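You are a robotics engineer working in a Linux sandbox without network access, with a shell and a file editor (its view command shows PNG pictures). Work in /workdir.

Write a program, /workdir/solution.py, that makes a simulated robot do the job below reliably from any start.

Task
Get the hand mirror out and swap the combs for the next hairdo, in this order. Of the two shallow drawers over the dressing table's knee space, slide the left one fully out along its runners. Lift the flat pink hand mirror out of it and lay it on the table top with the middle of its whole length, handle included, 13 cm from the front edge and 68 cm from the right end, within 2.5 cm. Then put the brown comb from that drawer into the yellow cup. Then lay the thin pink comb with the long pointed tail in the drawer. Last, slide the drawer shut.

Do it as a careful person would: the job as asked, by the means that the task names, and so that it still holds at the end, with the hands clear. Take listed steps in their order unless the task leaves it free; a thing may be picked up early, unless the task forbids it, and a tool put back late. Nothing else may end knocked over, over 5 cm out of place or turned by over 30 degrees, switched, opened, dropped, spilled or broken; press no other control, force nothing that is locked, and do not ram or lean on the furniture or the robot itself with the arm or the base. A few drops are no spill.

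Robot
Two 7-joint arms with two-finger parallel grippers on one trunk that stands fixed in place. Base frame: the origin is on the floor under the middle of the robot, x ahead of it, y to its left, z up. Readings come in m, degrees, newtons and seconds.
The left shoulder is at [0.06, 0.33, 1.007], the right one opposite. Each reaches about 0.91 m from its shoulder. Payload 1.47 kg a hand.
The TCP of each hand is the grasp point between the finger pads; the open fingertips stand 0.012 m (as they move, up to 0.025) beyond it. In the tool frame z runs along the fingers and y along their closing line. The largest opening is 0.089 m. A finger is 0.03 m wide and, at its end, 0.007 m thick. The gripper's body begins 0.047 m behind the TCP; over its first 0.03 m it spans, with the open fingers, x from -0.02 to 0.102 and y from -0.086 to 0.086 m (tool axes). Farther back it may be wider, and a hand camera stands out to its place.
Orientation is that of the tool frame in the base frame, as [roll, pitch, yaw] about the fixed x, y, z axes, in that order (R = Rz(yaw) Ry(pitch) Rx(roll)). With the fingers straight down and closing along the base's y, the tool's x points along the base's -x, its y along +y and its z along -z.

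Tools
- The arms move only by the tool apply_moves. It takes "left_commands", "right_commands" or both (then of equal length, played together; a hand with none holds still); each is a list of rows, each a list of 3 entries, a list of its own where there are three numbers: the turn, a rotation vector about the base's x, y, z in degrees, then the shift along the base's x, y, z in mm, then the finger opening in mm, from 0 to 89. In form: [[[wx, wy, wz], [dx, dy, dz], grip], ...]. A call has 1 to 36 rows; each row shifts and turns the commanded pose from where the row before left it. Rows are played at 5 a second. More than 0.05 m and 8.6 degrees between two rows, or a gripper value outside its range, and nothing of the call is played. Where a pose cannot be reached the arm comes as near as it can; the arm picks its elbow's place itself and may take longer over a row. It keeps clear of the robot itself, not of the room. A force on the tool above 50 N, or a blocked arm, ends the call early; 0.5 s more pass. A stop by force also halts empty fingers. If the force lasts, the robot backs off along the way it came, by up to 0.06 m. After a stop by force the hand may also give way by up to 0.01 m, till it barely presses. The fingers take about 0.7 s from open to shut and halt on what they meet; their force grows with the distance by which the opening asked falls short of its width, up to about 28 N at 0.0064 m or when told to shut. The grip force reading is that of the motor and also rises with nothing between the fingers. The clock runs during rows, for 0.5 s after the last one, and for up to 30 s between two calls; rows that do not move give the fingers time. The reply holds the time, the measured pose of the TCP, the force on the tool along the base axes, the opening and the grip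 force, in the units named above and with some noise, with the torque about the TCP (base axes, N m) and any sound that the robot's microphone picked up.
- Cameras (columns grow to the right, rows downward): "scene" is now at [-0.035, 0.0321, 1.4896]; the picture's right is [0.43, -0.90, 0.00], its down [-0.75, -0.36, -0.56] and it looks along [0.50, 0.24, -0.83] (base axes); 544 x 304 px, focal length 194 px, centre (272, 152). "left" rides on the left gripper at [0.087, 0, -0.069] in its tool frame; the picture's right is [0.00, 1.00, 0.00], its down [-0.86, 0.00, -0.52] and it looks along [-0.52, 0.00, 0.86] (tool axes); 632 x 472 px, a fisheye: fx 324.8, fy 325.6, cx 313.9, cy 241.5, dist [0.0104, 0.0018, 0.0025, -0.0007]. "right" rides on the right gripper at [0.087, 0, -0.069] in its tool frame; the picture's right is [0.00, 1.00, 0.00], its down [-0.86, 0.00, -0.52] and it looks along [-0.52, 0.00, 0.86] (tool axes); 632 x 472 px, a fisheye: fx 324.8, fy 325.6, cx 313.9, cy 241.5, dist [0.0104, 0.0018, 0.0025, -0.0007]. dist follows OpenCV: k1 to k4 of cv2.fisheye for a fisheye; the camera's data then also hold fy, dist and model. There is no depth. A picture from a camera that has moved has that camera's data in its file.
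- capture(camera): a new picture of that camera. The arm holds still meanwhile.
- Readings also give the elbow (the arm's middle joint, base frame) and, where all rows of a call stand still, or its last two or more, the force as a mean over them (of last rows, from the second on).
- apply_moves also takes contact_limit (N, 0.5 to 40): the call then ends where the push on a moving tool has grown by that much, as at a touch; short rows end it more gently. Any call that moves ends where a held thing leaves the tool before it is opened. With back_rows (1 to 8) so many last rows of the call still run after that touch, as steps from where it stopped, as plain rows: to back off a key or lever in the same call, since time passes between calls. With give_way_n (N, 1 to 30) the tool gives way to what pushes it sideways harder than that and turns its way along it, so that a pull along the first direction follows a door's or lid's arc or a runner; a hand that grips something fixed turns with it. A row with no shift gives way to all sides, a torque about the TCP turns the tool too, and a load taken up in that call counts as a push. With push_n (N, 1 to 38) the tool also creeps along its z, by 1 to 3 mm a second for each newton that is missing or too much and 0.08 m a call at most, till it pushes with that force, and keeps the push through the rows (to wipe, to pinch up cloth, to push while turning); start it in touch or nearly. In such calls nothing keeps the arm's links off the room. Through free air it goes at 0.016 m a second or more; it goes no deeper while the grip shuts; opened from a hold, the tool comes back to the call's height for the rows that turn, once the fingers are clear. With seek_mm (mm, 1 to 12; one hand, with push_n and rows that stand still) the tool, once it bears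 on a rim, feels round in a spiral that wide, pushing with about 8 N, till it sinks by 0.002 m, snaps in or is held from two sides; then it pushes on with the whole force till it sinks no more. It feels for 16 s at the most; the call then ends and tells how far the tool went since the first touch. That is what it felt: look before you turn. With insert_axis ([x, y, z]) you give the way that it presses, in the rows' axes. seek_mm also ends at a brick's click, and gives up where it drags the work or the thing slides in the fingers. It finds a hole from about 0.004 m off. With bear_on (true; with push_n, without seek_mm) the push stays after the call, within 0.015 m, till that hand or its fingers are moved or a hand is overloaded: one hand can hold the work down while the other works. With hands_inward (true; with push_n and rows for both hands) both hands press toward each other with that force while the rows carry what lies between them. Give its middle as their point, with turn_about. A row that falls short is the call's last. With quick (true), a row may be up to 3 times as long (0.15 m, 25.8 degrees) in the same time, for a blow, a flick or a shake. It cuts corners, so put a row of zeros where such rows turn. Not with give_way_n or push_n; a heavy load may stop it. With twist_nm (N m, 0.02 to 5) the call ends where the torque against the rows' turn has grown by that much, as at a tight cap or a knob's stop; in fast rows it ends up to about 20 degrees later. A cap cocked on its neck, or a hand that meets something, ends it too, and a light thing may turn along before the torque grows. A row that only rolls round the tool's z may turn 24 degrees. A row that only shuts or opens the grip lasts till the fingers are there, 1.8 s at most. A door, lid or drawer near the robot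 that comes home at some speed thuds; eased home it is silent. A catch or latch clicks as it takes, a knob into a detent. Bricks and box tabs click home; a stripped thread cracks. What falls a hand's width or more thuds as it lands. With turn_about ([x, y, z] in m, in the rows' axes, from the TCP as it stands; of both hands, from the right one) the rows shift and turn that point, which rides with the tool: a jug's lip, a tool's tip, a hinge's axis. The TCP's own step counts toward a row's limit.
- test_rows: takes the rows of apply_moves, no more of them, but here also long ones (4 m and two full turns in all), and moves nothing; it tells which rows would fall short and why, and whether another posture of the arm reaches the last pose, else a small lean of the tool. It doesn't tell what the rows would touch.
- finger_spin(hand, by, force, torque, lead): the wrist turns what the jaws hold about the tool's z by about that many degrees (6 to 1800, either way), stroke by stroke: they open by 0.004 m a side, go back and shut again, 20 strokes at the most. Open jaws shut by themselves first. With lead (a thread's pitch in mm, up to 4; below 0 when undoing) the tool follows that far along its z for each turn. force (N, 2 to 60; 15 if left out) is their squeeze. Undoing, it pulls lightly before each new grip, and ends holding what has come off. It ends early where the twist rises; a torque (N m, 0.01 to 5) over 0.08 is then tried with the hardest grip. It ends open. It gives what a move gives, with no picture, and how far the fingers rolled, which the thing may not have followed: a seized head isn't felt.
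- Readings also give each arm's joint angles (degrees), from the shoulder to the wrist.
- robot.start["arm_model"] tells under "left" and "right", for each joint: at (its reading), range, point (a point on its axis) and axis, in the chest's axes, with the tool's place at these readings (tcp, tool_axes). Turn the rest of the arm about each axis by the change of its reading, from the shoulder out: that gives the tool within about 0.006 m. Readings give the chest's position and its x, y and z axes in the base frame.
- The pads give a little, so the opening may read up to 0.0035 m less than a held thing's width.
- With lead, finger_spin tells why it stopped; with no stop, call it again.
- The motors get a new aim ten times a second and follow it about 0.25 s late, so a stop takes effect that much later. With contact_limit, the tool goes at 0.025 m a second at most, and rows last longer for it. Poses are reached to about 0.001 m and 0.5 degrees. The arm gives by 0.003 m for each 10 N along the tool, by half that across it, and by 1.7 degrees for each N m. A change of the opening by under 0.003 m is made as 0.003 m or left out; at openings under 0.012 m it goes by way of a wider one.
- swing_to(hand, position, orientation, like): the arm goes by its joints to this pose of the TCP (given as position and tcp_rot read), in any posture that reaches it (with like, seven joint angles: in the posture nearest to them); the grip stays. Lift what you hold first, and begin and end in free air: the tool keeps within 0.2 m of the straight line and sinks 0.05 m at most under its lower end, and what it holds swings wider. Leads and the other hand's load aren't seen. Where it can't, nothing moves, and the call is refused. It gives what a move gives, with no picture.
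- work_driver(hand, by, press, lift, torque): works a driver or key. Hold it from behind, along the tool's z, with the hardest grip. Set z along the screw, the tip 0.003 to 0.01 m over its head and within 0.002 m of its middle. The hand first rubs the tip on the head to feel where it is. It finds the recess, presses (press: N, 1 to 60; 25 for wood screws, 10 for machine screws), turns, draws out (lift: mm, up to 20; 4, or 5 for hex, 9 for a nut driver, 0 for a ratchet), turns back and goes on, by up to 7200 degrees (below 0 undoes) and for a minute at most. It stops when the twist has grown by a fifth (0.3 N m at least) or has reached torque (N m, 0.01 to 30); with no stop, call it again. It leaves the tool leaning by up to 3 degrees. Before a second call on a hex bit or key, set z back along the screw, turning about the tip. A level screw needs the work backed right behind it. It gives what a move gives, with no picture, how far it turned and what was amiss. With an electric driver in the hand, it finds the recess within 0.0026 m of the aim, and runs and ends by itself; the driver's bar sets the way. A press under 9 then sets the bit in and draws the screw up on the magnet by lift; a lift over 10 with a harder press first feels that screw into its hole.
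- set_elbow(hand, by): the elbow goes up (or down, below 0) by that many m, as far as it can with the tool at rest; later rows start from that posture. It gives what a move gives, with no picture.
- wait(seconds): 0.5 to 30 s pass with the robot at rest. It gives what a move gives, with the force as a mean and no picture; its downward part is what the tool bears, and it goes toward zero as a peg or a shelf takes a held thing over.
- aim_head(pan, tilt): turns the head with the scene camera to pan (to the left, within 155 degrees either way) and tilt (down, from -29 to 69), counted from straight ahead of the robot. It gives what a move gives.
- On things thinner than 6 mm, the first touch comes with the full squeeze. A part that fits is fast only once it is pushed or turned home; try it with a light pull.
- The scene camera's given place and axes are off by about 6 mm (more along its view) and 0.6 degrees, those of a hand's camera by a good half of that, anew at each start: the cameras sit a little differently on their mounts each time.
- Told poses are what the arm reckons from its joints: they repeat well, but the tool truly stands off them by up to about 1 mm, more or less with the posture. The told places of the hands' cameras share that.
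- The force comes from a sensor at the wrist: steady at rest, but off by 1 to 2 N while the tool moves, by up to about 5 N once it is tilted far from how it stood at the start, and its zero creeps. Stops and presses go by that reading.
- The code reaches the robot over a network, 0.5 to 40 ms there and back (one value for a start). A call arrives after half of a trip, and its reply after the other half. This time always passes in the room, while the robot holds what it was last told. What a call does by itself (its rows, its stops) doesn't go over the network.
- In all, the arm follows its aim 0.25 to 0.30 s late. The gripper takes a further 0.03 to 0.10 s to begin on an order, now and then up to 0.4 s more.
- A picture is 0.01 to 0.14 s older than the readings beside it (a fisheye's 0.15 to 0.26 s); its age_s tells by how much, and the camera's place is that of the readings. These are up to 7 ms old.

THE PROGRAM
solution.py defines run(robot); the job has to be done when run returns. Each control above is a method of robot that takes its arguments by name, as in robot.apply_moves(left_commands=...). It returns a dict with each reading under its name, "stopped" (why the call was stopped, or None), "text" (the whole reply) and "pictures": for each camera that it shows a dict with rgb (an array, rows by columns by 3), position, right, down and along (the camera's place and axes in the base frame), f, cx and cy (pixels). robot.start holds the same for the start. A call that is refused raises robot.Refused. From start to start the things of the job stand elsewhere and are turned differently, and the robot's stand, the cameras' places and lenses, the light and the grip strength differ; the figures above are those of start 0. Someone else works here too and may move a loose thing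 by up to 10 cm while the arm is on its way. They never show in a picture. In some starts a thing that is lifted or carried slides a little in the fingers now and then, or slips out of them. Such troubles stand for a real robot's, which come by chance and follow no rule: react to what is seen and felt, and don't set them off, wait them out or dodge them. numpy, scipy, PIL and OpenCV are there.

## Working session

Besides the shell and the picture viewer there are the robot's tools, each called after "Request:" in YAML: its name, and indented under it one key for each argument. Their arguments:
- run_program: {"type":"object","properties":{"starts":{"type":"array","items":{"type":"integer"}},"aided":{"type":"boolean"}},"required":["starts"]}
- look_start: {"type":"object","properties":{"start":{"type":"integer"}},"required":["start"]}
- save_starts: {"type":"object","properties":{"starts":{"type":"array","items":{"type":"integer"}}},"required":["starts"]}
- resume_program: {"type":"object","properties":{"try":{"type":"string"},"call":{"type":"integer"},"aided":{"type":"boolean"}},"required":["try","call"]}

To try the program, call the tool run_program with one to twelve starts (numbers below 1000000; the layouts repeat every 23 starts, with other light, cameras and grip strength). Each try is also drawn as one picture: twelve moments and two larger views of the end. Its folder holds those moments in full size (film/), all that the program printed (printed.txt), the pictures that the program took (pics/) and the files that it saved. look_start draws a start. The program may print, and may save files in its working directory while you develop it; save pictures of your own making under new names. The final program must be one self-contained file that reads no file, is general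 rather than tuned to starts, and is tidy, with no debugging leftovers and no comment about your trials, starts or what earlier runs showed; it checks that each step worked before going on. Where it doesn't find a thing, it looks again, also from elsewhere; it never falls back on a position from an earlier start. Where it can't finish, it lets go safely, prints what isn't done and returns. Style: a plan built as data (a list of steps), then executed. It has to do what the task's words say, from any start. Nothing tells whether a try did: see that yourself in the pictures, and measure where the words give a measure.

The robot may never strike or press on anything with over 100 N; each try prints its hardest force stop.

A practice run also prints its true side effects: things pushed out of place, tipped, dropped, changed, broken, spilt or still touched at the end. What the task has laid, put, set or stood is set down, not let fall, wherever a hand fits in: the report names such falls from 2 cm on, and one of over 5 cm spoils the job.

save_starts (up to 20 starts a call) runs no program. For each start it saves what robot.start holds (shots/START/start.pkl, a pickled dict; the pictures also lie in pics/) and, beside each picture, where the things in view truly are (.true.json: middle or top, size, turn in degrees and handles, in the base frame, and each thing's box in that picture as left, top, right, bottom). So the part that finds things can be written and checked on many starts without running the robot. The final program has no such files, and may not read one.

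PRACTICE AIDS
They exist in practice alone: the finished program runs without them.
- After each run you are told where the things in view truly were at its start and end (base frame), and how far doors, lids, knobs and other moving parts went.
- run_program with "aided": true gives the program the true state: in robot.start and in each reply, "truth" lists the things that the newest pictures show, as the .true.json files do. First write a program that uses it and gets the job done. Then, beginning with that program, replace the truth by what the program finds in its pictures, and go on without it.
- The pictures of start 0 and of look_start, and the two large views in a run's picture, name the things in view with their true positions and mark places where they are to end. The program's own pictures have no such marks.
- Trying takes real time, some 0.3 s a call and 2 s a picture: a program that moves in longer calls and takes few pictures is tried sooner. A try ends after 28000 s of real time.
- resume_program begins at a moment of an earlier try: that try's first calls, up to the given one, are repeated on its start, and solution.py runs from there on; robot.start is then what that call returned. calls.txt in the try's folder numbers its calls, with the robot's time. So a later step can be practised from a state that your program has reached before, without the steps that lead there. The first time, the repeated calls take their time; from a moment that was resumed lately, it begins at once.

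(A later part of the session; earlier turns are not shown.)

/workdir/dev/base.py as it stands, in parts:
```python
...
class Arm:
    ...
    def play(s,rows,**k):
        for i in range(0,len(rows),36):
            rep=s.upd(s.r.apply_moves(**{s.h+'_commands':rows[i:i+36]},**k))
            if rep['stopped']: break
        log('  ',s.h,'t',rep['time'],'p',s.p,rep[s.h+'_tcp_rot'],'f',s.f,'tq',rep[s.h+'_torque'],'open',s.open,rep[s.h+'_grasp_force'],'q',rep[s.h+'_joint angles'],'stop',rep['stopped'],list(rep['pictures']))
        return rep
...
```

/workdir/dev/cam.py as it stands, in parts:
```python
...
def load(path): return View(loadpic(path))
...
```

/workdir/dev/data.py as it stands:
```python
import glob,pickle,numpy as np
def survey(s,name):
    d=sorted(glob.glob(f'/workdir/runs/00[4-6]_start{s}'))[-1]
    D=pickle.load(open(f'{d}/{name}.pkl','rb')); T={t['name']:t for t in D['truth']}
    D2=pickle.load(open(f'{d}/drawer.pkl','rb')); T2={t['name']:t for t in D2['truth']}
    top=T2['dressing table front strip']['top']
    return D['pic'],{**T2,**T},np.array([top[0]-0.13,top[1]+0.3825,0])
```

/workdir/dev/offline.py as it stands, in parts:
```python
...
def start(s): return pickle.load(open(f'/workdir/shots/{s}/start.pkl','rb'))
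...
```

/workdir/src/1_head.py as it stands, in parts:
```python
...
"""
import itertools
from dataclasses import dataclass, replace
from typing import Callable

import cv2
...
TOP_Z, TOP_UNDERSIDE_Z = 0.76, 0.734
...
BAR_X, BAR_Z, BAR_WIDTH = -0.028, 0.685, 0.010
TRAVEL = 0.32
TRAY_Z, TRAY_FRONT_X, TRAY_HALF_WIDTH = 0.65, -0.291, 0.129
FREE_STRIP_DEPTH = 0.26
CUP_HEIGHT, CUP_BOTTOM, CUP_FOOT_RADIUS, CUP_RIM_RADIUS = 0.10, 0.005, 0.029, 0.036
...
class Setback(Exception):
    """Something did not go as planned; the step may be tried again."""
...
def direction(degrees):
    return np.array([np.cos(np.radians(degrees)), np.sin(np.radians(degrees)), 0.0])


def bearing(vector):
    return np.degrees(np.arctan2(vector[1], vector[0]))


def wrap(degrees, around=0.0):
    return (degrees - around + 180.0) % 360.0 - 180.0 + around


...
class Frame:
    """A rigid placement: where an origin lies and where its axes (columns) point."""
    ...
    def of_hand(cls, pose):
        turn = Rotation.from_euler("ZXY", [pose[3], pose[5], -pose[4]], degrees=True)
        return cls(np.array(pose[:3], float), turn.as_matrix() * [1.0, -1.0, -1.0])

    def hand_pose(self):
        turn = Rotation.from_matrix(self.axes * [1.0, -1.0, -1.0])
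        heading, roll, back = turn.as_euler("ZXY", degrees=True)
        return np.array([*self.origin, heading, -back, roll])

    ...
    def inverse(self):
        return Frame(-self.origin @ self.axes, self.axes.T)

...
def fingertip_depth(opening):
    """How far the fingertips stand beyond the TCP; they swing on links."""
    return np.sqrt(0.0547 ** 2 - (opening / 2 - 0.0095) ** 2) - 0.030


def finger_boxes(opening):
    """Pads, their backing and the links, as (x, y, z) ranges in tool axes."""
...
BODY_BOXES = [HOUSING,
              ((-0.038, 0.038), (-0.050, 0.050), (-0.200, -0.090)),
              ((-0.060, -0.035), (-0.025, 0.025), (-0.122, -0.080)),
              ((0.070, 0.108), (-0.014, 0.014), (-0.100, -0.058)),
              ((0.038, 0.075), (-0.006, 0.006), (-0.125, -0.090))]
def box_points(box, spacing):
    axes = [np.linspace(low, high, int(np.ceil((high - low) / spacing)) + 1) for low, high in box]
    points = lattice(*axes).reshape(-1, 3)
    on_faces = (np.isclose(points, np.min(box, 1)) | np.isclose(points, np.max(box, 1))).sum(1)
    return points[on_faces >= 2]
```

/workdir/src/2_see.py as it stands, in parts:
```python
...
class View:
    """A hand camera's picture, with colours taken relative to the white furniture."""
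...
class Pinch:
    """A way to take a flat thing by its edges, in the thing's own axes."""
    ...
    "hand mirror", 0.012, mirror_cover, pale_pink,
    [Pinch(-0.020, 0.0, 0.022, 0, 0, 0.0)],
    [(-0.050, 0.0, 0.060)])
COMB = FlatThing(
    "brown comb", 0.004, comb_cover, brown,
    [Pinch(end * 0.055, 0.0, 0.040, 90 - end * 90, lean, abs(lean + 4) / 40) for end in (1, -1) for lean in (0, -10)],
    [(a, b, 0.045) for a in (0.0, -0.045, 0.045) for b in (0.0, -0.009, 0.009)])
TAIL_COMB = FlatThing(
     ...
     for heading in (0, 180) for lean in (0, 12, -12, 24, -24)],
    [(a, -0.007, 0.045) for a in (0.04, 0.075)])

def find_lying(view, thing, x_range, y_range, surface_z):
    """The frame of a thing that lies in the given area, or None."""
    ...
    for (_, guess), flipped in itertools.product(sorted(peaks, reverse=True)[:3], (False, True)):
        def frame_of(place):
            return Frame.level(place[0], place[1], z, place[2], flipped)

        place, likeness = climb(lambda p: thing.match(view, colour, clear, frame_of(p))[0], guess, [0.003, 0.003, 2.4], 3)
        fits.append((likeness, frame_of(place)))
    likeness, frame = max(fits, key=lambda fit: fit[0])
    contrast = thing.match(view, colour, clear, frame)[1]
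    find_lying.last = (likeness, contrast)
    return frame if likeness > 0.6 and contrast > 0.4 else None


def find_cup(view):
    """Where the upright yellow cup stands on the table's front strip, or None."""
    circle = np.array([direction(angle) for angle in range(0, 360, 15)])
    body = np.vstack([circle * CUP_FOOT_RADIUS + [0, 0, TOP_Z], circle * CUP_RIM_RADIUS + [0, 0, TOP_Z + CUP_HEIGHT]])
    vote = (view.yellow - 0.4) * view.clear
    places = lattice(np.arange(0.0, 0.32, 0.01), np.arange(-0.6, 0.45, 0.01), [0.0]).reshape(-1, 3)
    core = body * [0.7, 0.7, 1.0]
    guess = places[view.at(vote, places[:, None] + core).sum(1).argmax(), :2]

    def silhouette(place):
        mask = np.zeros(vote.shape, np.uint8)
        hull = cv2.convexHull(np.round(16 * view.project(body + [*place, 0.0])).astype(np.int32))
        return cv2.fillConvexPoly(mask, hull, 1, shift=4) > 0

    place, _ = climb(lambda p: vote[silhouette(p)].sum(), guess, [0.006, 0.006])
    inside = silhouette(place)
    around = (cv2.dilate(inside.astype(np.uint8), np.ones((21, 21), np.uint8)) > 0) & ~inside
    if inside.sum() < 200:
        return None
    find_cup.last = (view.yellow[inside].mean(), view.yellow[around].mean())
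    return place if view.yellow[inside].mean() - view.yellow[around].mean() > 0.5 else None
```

View /workdir/pics/a.png

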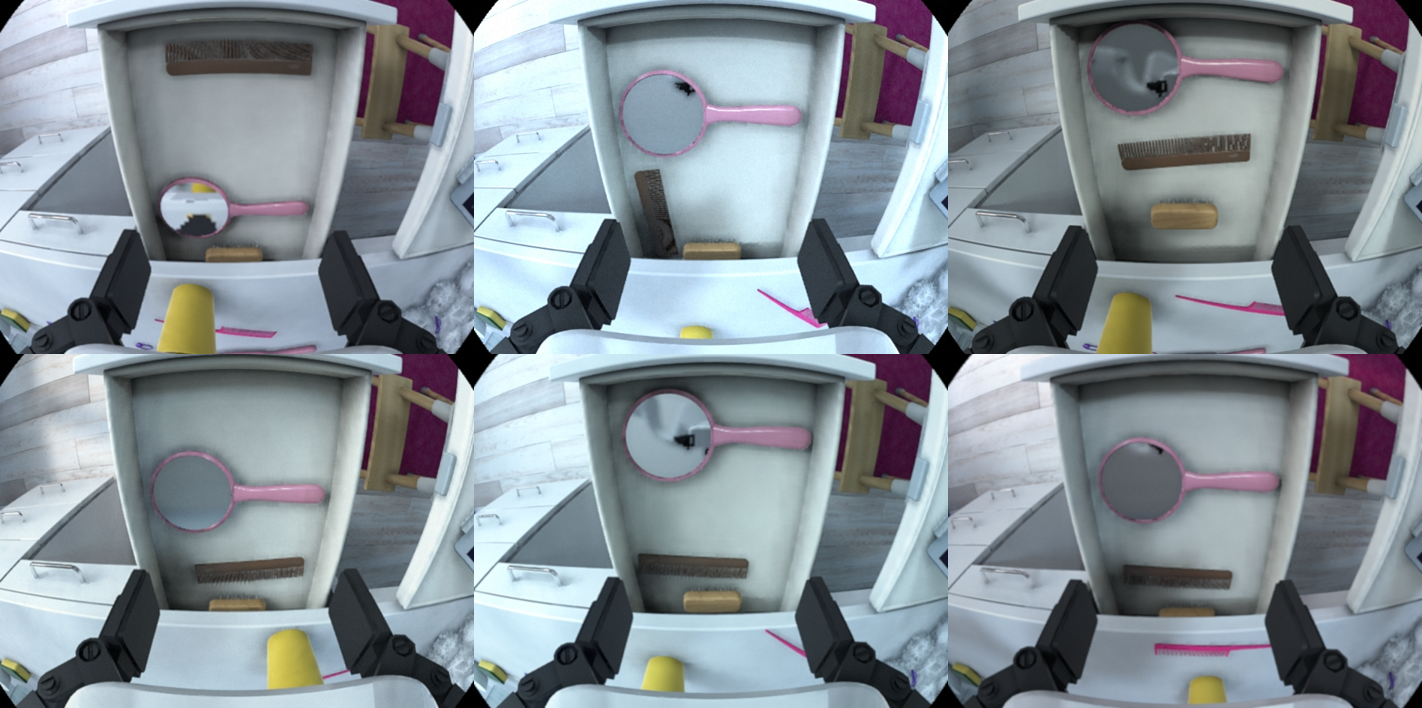

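View /workdir/pics/b.png

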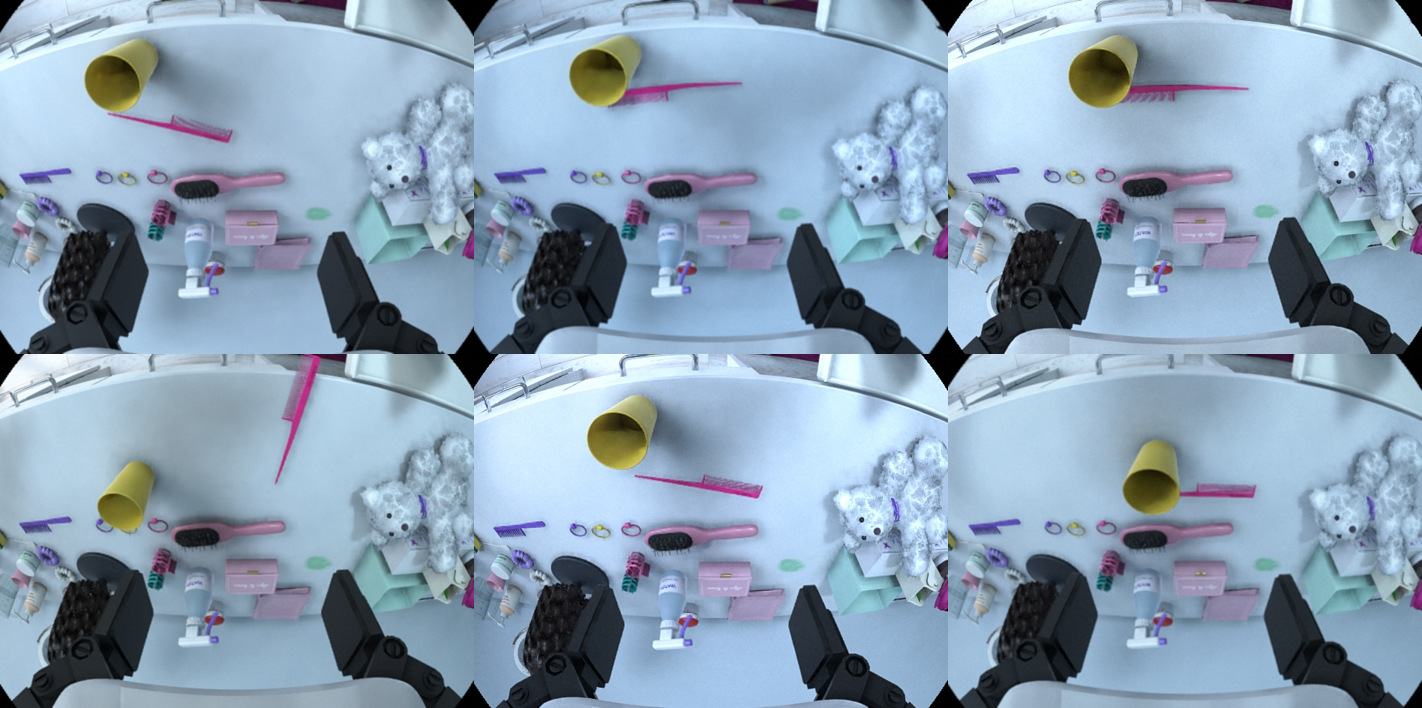

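```bash
cd /workdir; python3 - <<'E'
import pickle
st=pickle.load(open('shots/0/start.pkl','rb'))
for h in ('left','right'):
    m=st['arm_model'][h]
    print(h, [ (j['range']) for j in m['joints']] if 'joints' in m else m)
print([k for k in st])
E
cat runs/006_start19/solution.py | sed -n '/^def run/,$p'; python3 - <<'E'
import sys; sys.path[:0]=['/workdir/dev','/workdir']
from data import survey
import numpy as np
np.set_printoptions(suppress=True,precision=3)
import collections
A=collections.defaultdict(list)
for s in range(23):
    T={}
    for n in ('table','corner','handle','drawer'):
        p,T1,e=survey(s,n); T.update(T1)
    for k,t in T.items():
        if 'centre' in t: A[k].append((*(np.array(t['centre'])-e),t.get('yaw',0),*t.get('size',[0,0,0])))
for k,v in A.items():
    v=np.array(v); print(k,len(v),v[:,:4].min(0),v[:,:4].max(0),v[0,4:])
E
```

```text
left {'at': [64.58, -42.18, -34.81, 121.26, -22.65, 94.97, -144.75], 'range': [[-175.0, 175.0], [-116.0, 118.0], [-175.0, 175.0], [-3.0, 181.0], [-175.0, 175.0], [-95.0, 178.0], [-175.0, 175.0]], 'point': [[0.06, 0.33, 0.0], [0.06, 0.33, 0.0], [-0.0244, 0.5077, 0.2171], [0.0163, 0.4917, 0.2461], [0.3071, 0.3227, 0.347], [0.3071, 0.3227, 0.347], [0.3692, 0.2788, 0.2501]], 'axis': [[0.0, 0.0, -1.0], [0.9032, 0.4292, 0.0], [0.2882, -0.6064, -0.7411], [0.56, 0.7345, -0.3832], [-0.8135, 0.575, -0.0867], [0.5772, 0.8166, 0.0005], [-0.0004, -0.0004, 1.0]], 'slides': [False, False, False, False, False, False, False], 'tcp': [0.3693, 0.2789, 0.1003], 'tool_axes': [[-1.0, 0.0001, -0.0004], [0.0001, 1.0, 0.0004], [0.0004, 0.0004, -1.0]]}
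right {'at': [44.21, -13.31, -6.53, 100.83, -1.47, 92.49, -142.12], 'range': [[-175.0, 175.0], [-116.0, 118.0], [-175.0, 175.0], [-3.0, 181.0], [-175.0, 175.0], [-95.0, 178.0], [-175.0, 175.0]], 'point': [[0.06, -0.33, 0.0], [0.06, -0.33, 0.0], [0.0117, -0.377, 0.2851], [0.0522, -0.3459, 0.2971], [0.3213, -0.1398, 0.3888], [0.3213, -0.1398, 0.3888], [0.3812, -0.0932, 0.2917]], 'axis': [[0.0, 0.0, 1.0], [-0.6973, 0.7167, 0.0], [-0.165, -0.1605, 0.9731], [-0.6135, 0.7892, 0.0262], [0.7895, 0.6123, 0.0417], [-0.6129, 0.7902, 0.0006], [-0.0017, -0.0006, -1.0]], 'slides': [False, False, False, False, False, False, False], 'tcp': [0.3809, -0.0933, 0.1419], 'tool_axes': [[-1.0, 0.0014, 0.0017], [0.0014, 1.0, -0.0006], [-0.0017, -0.0006, -1.0]]}
['stopped', 'text', 'time', 'left_position', 'left_tcp_rot', 'left_contact_force', 'left_torque', 'left_opening', 'left_grasp_force', 'left_joint angles', 'left_elbow', 'right_position', 'right_tcp_rot', 'right_contact_force', 'right_torque', 'right_opening', 'right_grasp_force', 'right_joint angles', 'right_elbow', 'chest position', 'chest axes', 'head pan, tilt', 'pictures', 'arm_model']
def run(robot):
    T={t['name']:t for t in robot.start['truth']}
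    h=np.array(T['left shallow drawer']['handles'][0])
    L=Arm(robot,'left'); A=Arm(robot,'right')
    L.move([h[0]+0.08,h[1]+0.08,1.06],down(180,15,0),89)
    snap(robot,'left','table')
    L.move([0.42,0.50,1.2],down(240))
    A.move([0.45,-0.5,1.08],down(120),89)
    snap(robot,'right','corner')
    R=down(90,48,0)
    A.move(h-R[:,2]*0.16+[0,0,0.1],R,30)
    A.move(h-R[:,2]*0.12,R,30)
    snap(robot,'right','handle')
    A.move(h-R[:,2]*0.04,R,30)
    A.move(h-R[:,2]*0.006,R,30,contact_limit=8)
    A.move(grip=0)
    A.move(A.p+[-0.12,0,0],step=0.01,give_way_n=5)
    R2=down(90,10,0)
    A.move(grip=22)
    A.move(A.p+0.006*(A.R[:,2]-R2[:,2]),R2,turn=4)
    A.move(grip=0)
    A.move([h[0]-0.305,A.p[1],A.p[2]],step=0.01,give_way_n=5)
    A.move(A.p+[-0.05,0,0],step=0.003,contact_limit=15)
    A.move(grip=25)
    A.move(A.p-A.R[:,2]*0.06,step=0.015)
    A.move(A.p+[0.03,0,0.1])
    A.move([h[0]-0.14,h[1],0.88],down(180),89)
    T=snap(robot,'right','drawer')
    log('MIRROR',T.get('hand mirror')); log('COMB',T.get('comb')); log('BRUSH',T.get('nail brush')); log(T['left shallow drawer'])
left shallow drawer 23 [-0.156 -0.001  0.665  0.   ] [-0.156 -0.001  0.665  0.   ] [0. 0. 0.]
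hand mirror 23 [ -0.231  -0.007   0.656 -90.   ] [ -0.029   0.006   0.656 -90.   ] [0.235 0.115 0.012]
comb 23 [  -0.246   -0.088    0.652 -176.   ] [ 0.002  0.033  0.652 95.   ] [0.175 0.04  0.004]
plastic cup 23 [   0.036   -0.114    0.81  -158.   ] [  0.193   0.097   0.81  174.   ] [0.074 0.072 0.1  ]
pink tail comb 23 [   0.047   -0.032    0.762 -178.   ] [  0.198   0.173   0.762 169.   ] [0.22  0.028 0.004]
tray release button 23 [-0.203  0.239  0.74   0.   ] [-0.203  0.239  0.74   0.   ] [0. 0. 0.]
nail brush 23 [ -0.031  -0.001   0.667 -90.   ] [  0.075  -0.001   0.667 -90.   ] [0.095 0.036 0.034]
grey tablet 23 [ -0.145   0.342   0.856 -40.   ] [ -0.145   0.343   0.856 -39.   ] [0.128 0.008 0.2  ]
grey tablet stand 23 [ -0.148   0.338   0.813 -40.   ] [ -0.148   0.339   0.813 -39.   ] [0.08  0.092 0.112]
high chair tray 23 [-0.201  0.395  0.741  0.   ] [-0.201  0.396  0.741  0.   ] [0. 0. 0.]
tablet power button 20 [-0.091  0.34   0.951  0.   ] [-0.09   0.341  0.951  0.   ] [0. 0. 0.]
hairbrush 23 [  0.301   0.062   0.78  -82.   ] [  0.301   0.062   0.78  -82.   ] [0.234 0.068 0.04 ]
pink hair bobble 22 [  0.275  -0.083   0.764 -80.   ] [  0.275  -0.082   0.764 -80.   ] [0.013 0.013 0.009]
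pink elastic 22 [ 0.291 -0.08   0.763  0.   ] [ 0.291 -0.08   0.763  0.   ] [0. 0. 0.]
spray trigger 23 [0.447 0.028 0.901 0.   ] [0.447 0.028 0.901 0.   ] [0. 0. 0.]
white spray head 23 [  0.457   0.      0.862 -70.   ] [  0.457   0.001   0.862 -70.   ] [0.09  0.041 0.175]
yellow hair bobble 22 [   0.28    -0.148    0.764 -105.   ] [   0.28    -0.147    0.764 -105.   ] [0.013 0.013 0.009]
yellow elastic 23 [ 0.296 -0.152  0.763  0.   ] [ 0.296 -0.151  0.763  0.   ] [0. 0. 0.]
right shallow drawer 23 [ 0.164 -0.326  0.665  0.   ] [ 0.164 -0.326  0.665  0.   ] [0. 0. 0.]
purple hair bobble 23 [  0.275  -0.213   0.764 -70.   ] [  0.275  -0.212   0.764 -70.   ] [0.013 0.013 0.009]
```

```bash
cd /workdir; python3 - <<'E'
import re
s=open('src/2_see.py').read()
s=s.replace("""    find_lying.last = (likeness, contrast)
    return frame if likeness > 0.6 and contrast > 0.4 else None""","""    note("  find", thing.name, frame.origin, round(frame.yaw, 1), "likeness %.2f contrast %.2f" % (likeness, contrast))  #dbg
    return frame if likeness > 0.65 and contrast > 0.4 else None""")
s=s.replace("""    find_cup.last = (view.yellow[inside].mean(), view.yellow[around].mean())
""","""    note("  cup", place, view.yellow[inside].mean(), view.yellow[around].mean())  #dbg
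""")
s=s.replace("""    [Pinch(-0.020, 0.0, 0.022, 0, 0, 0.0)],
    [(-0.050, 0.0, 0.060)])""","""    [Pinch(-0.021, 0.0, 0.022, 0, 0, 0.0)],
    [(-0.015, 0.0)])""")
s=s.replace("""    [Pinch(end * 0.055, 0.0, 0.040, 90 - end * 90, lean, abs(lean + 4) / 40) for end in (1, -1) for lean in (0, -10)],
    [(a, b, 0.045) for a in (0.0, -0.045, 0.045) for b in (0.0, -0.009, 0.009)])""","""    [Pinch(0.055, 0.0, 0.040, 0, 0, 0.0), Pinch(-0.055, 0.0, 0.040, 180, 0, 0.0)],
    [(a, b) for b in (0.0, -0.009, 0.009) for a in (0.0, -0.03, 0.03, -0.06, 0.06)])""")
s=s.replace("""    [(a, -0.007, 0.045) for a in (0.04, 0.075)])""","""    [(0.04, -0.005), (0.08, -0.005), (0.0, -0.009), (-0.035, -0.01)])""")
open('src/2_see.py','w').write(s)
s=open('src/1_head.py').read()
s=s.replace("import itertools\nfrom dataclasses import dataclass, replace\n","import itertools\nfrom dataclasses import dataclass\nfrom functools import lru_cache\n")
s=s.rstrip('\n')+'''


@lru_cache(maxsize=None)
def hand_points(opening_mm):
    """Points on the edges of the fingers, the gripper, its camera and the wrist."""
    wrist = [0.125 * direction(angle) - [0, 0, back] for angle in range(0, 360, 20) for back in (0.225, 0.27)]
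    return np.vstack([box_points(box, 0.015) for box in finger_boxes(opening_mm / 1000) + BODY_BOXES] + [wrist])


def resting_pose(point, heading, lean, opening):
    """The pose in which the lowest edge of the fingertips lies at point."""
    edge = [-0.015 * np.sign(lean), 0.0, fingertip_depth(opening)]
    return np.array([*(point - Frame.of_hand([0, 0, 0, heading, lean, 0])(edge)), heading, lean, 0.0])


def moved(pose, x=0.0, y=0.0, z=0.0):
    return np.add(pose, [x, y, z, 0.0, 0.0, 0.0])


def between(start, end, step, turn):
    """Evenly spaced poses after start, up to end."""
    change = np.subtract(end, start)
    count = max(1.0, np.linalg.norm(change[:3]) / step, np.linalg.norm(change[3:]) / turn)
    return np.linspace(start, end, int(np.ceil(count)) + 1)[1:]


'''
open('src/1_head.py','w').write(s)
E
cat > src/3_arm.py <<'E'
# ---------------------------------------------------------------- the room and the arms

class Room:
    """What the hands have to keep clear of."""

    FIXED = [((0.001, 0.6), (-1.0, 1.0), (TOP_UNDERSIDE_Z, TOP_Z)),      # table top
             ((0.003, 0.6), (0.14, 1.0), (0.0, TOP_Z)),                  # left of the drawer
             ((0.003, 0.6), (-1.0, -0.14), (0.0, TOP_Z)),                # right of the drawer
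             ((-0.035, 0.0), (-1.0, -0.26), (0.0, BAR_Z + BAR_WIDTH)),   # the other handles
             ((FREE_STRIP_DEPTH, 0.6), (-1.0, 1.0), (TOP_Z, 0.80)),      # low things on the top
             ((0.34, 0.6), (-1.0, 1.0), (TOP_Z, 1.15)),                  # tall things at the back
             ((0.08, 0.6), (0.40, 1.0), (TOP_Z, 0.96)),                  # things at the left end
             ((-0.42, 0.0), (0.235, 0.7), (0.0, 0.77)),                  # the high chair
             ((-0.21, -0.08), (0.275, 0.41), (0.0, 0.96))]               # what stands on its tray

    def __init__(self):
        self.drawer_out = 0.0
        self.cup = None
        self.cup_is_filled = False

    def boxes(self):
        front, side = TRAY_FRONT_X + TRAVEL - self.drawer_out, TRAY_HALF_WIDTH
        return np.array(self.FIXED + [
            ((front, 0.4), (-side, side), (0.0, TRAY_Z)),
            ((front, 0.4), (side, side + 0.012), (0.0, 0.708)),
            ((front, 0.4), (-side - 0.012, -side), (0.0, 0.708)),
            ((front - 0.026, front), (-0.162, 0.162), (0.0, 0.729)),
            ((front - 0.062, front), (-0.065, 0.065), (0.0, BAR_Z + BAR_WIDTH / 2))])

    def clearance(self, points):
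        """The least distance from any of the points to anything in the room."""
        boxes = self.boxes()
        outside = np.maximum(boxes[:, :, 0] - points[:, None], points[:, None] - boxes[:, :, 1])
        least = (np.linalg.norm(outside.clip(0), axis=-1) + outside.max(-1).clip(None, 0)).min()
        if self.cup is not None:
            over_rim = points[:, 2] - TOP_Z - CUP_HEIGHT
            stands_out = 0.08 if self.cup_is_filled else 0.0
            radius = CUP_RIM_RADIUS + 0.35 * over_rim.clip(-0.01, stands_out)
            beside = np.linalg.norm(points[:, :2] - self.cup, axis=1) - radius
            least = min(least, np.maximum(beside, over_rim - stands_out).min())
        return least

    def hand_clearance(self, pose, opening, surface_z=0.0, load=None):
        """Clearance of a hand and its load, leaving aside the surface that it works on."""
        points = hand_points(round(opening * 1000))
        if load is not None:
            points = np.vstack([points, load.grip(load.thing.outline)])
        points = Frame.of_hand(pose)(points)
        points[:, 2] = points[:, 2].clip(surface_z + AMPLE)
        return self.clearance(points)


@dataclass(frozen=True)
class Load:
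    """A thing in the fingers, and its frame in tool axes."""
    thing: FlatThing
    grip: Frame


class Arm:
    """One arm, moved and read in the table's frame."""

    def __init__(self, job, side):
        self.job, self.robot, self.side = job, job.robot, side
        self.outward = 1.0 if side == "left" else -1.0
        self.asked_opening = self.opening
        self.load = None

    def reading(self, name):
        return self.job.readings[f"{self.side}_{name}"]

    @property
    def opening(self):
        return self.reading("opening")

    @property
    def shoulder(self):
        return self.job.table.inverse()([0.06, 0.33 * self.outward, 1.007])

    @property
    def in_base(self):
        turn = Rotation.from_euler("xyz", self.reading("tcp_rot"), degrees=True)
        return Frame(np.array(self.reading("position")), turn.as_matrix())

    @property
    def frame(self):
        return self.job.table.inverse() @ self.in_base

    @property
    def pose(self):
        return self.unwound(self.frame.hand_pose())

    @property
    def parking(self):
        """A pose out of the other arm's way, from which the camera overlooks the table top."""
        return np.array([-0.02, 0.36 if self.side == "left" else -0.45, 1.05, 0.0, 35.0, 0.0])

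    def azimuth(self, point):
        return bearing(np.subtract(point[:2], self.shoulder[:2]))

    def unwound(self, pose):
        """The pose with its heading counted the way that the wrist turns to it."""
        return np.array([*pose[:3], wrap(pose[3], self.azimuth(pose)), *pose[4:]])

    def reaches(self, pose):
        hand = Frame.of_hand(pose)
        wrist = hand([0.0, 0.0, -0.2467]) - self.shoulder
        along = wrist @ hand.axes[:, 2]
        stretch = np.hypot(along, np.sqrt(wrist @ wrist - along ** 2) - 0.076)
        return stretch < 0.636 and abs(wrap(pose[3] - self.azimuth(pose))) < 160

    def call(self, control, **arguments):
        self.job.readings = getattr(self.robot, control)(**arguments)
        return self.job.readings["stopped"]

    def rows(self, path, step, turn):
        poses = [self.pose]
        for pose in path:
            poses.extend(between(poses[-1], self.unwound(pose), step, turn))
        frames = [self.job.table @ Frame.of_hand(pose) for pose in poses]
        return [[Rotation.from_matrix(after.axes @ before.axes.T).as_rotvec(degrees=True).tolist(),
                 (1000 * (after.origin - before.origin)).tolist(), min(89.0, 1000 * self.asked_opening)]
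                for before, after in zip(frames, frames[1:])]

    def play(self, rows, **options):
        """Plays the rows; gives the reason if they were stopped."""
        for first in range(0, len(rows), 36):
            stopped = self.call("apply_moves", **{f"{self.side}_commands": rows[first:first + 36]}, **options)
            if stopped:
                return stopped
        return None

    def move(self, *path, step=0.03, turn=7.0, **options):
        stopped = self.play(self.rows(path, step, turn), **options)
        if stopped:
            raise Setback(stopped)
        self.check_arrival(path[-1])

    def feel(self, *path, limit, step=0.003):
        """Moves slowly until something pushes back; tells whether it did."""
        stopped = self.play(self.rows(path, step, 3.0), contact_limit=limit)
        if not stopped:
            self.check_arrival(path[-1])
        elif "force" not in stopped:
            raise Setback(stopped)
        return bool(stopped)

    def check_arrival(self, pose):
        miss = self.pose - self.unwound(pose)
        if np.linalg.norm(miss[:3]) > 0.012 or np.abs(miss[3:]).max() > 6:
            note("  miss", miss)  #dbg
            raise Setback(f"the {self.side} arm did not get where it was sent")

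    def set_fingers(self, opening):
        self.asked_opening = opening
        self.play([[[0, 0, 0], [0, 0, 0], 1000 * opening]])

    def travel(self, pose, opening=None):
        """Goes to the pose through free air."""
        if opening is not None:
            self.asked_opening = opening
        self.move(*plan_route(self, self.unwound(pose)), step=0.02 if self.load else 0.035)

    def park(self):
        if np.abs(self.pose - self.parking)[:3].max() > 0.03:
            self.travel(self.parking, WIDE_OPEN)
            self.call("set_elbow", hand=self.side, by=0.2)

    def look(self):
        if not self.job.settled:
            self.call("wait", seconds=0.5)
        picture = self.robot.capture(camera=self.side)["pictures"][self.side]
        return View(picture, self.job.table, self.in_base, self.opening)


E
sed -i 's/^MIRROR_GOAL = .*/&\n\nWIDE_OPEN, PRESS_OPENING = 0.089, 0.012\nTIGHT, AMPLE = 0.007, 0.02   # the least clearance for a hand, and more than it needs/' src/1_head.py; sed -n 15,35p src/1_head.py
```

```text
import numpy as np
from scipy.spatial.transform import Rotation

# The dressing table's build (m).
TOP_Z, TOP_UNDERSIDE_Z = 0.76, 0.734
RIGHT_END_Y = -0.959
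BAR_X, BAR_Z, BAR_WIDTH = -0.028, 0.685, 0.010
TRAVEL = 0.32
TRAY_Z, TRAY_FRONT_X, TRAY_HALF_WIDTH = 0.65, -0.291, 0.129
FREE_STRIP_DEPTH = 0.26

CUP_HEIGHT, CUP_BOTTOM, CUP_FOOT_RADIUS, CUP_RIM_RADIUS = 0.10, 0.005, 0.029, 0.036

MIRROR_GOAL = np.array([0.13, RIGHT_END_Y + 0.68])

WIDE_OPEN, PRESS_OPENING = 0.089, 0.012
TIGHT, AMPLE = 0.007, 0.02   # the least clearance for a hand, and more than it needs


class Setback(Exception):
    """Something did not go as planned; the step may be tried again."""
```

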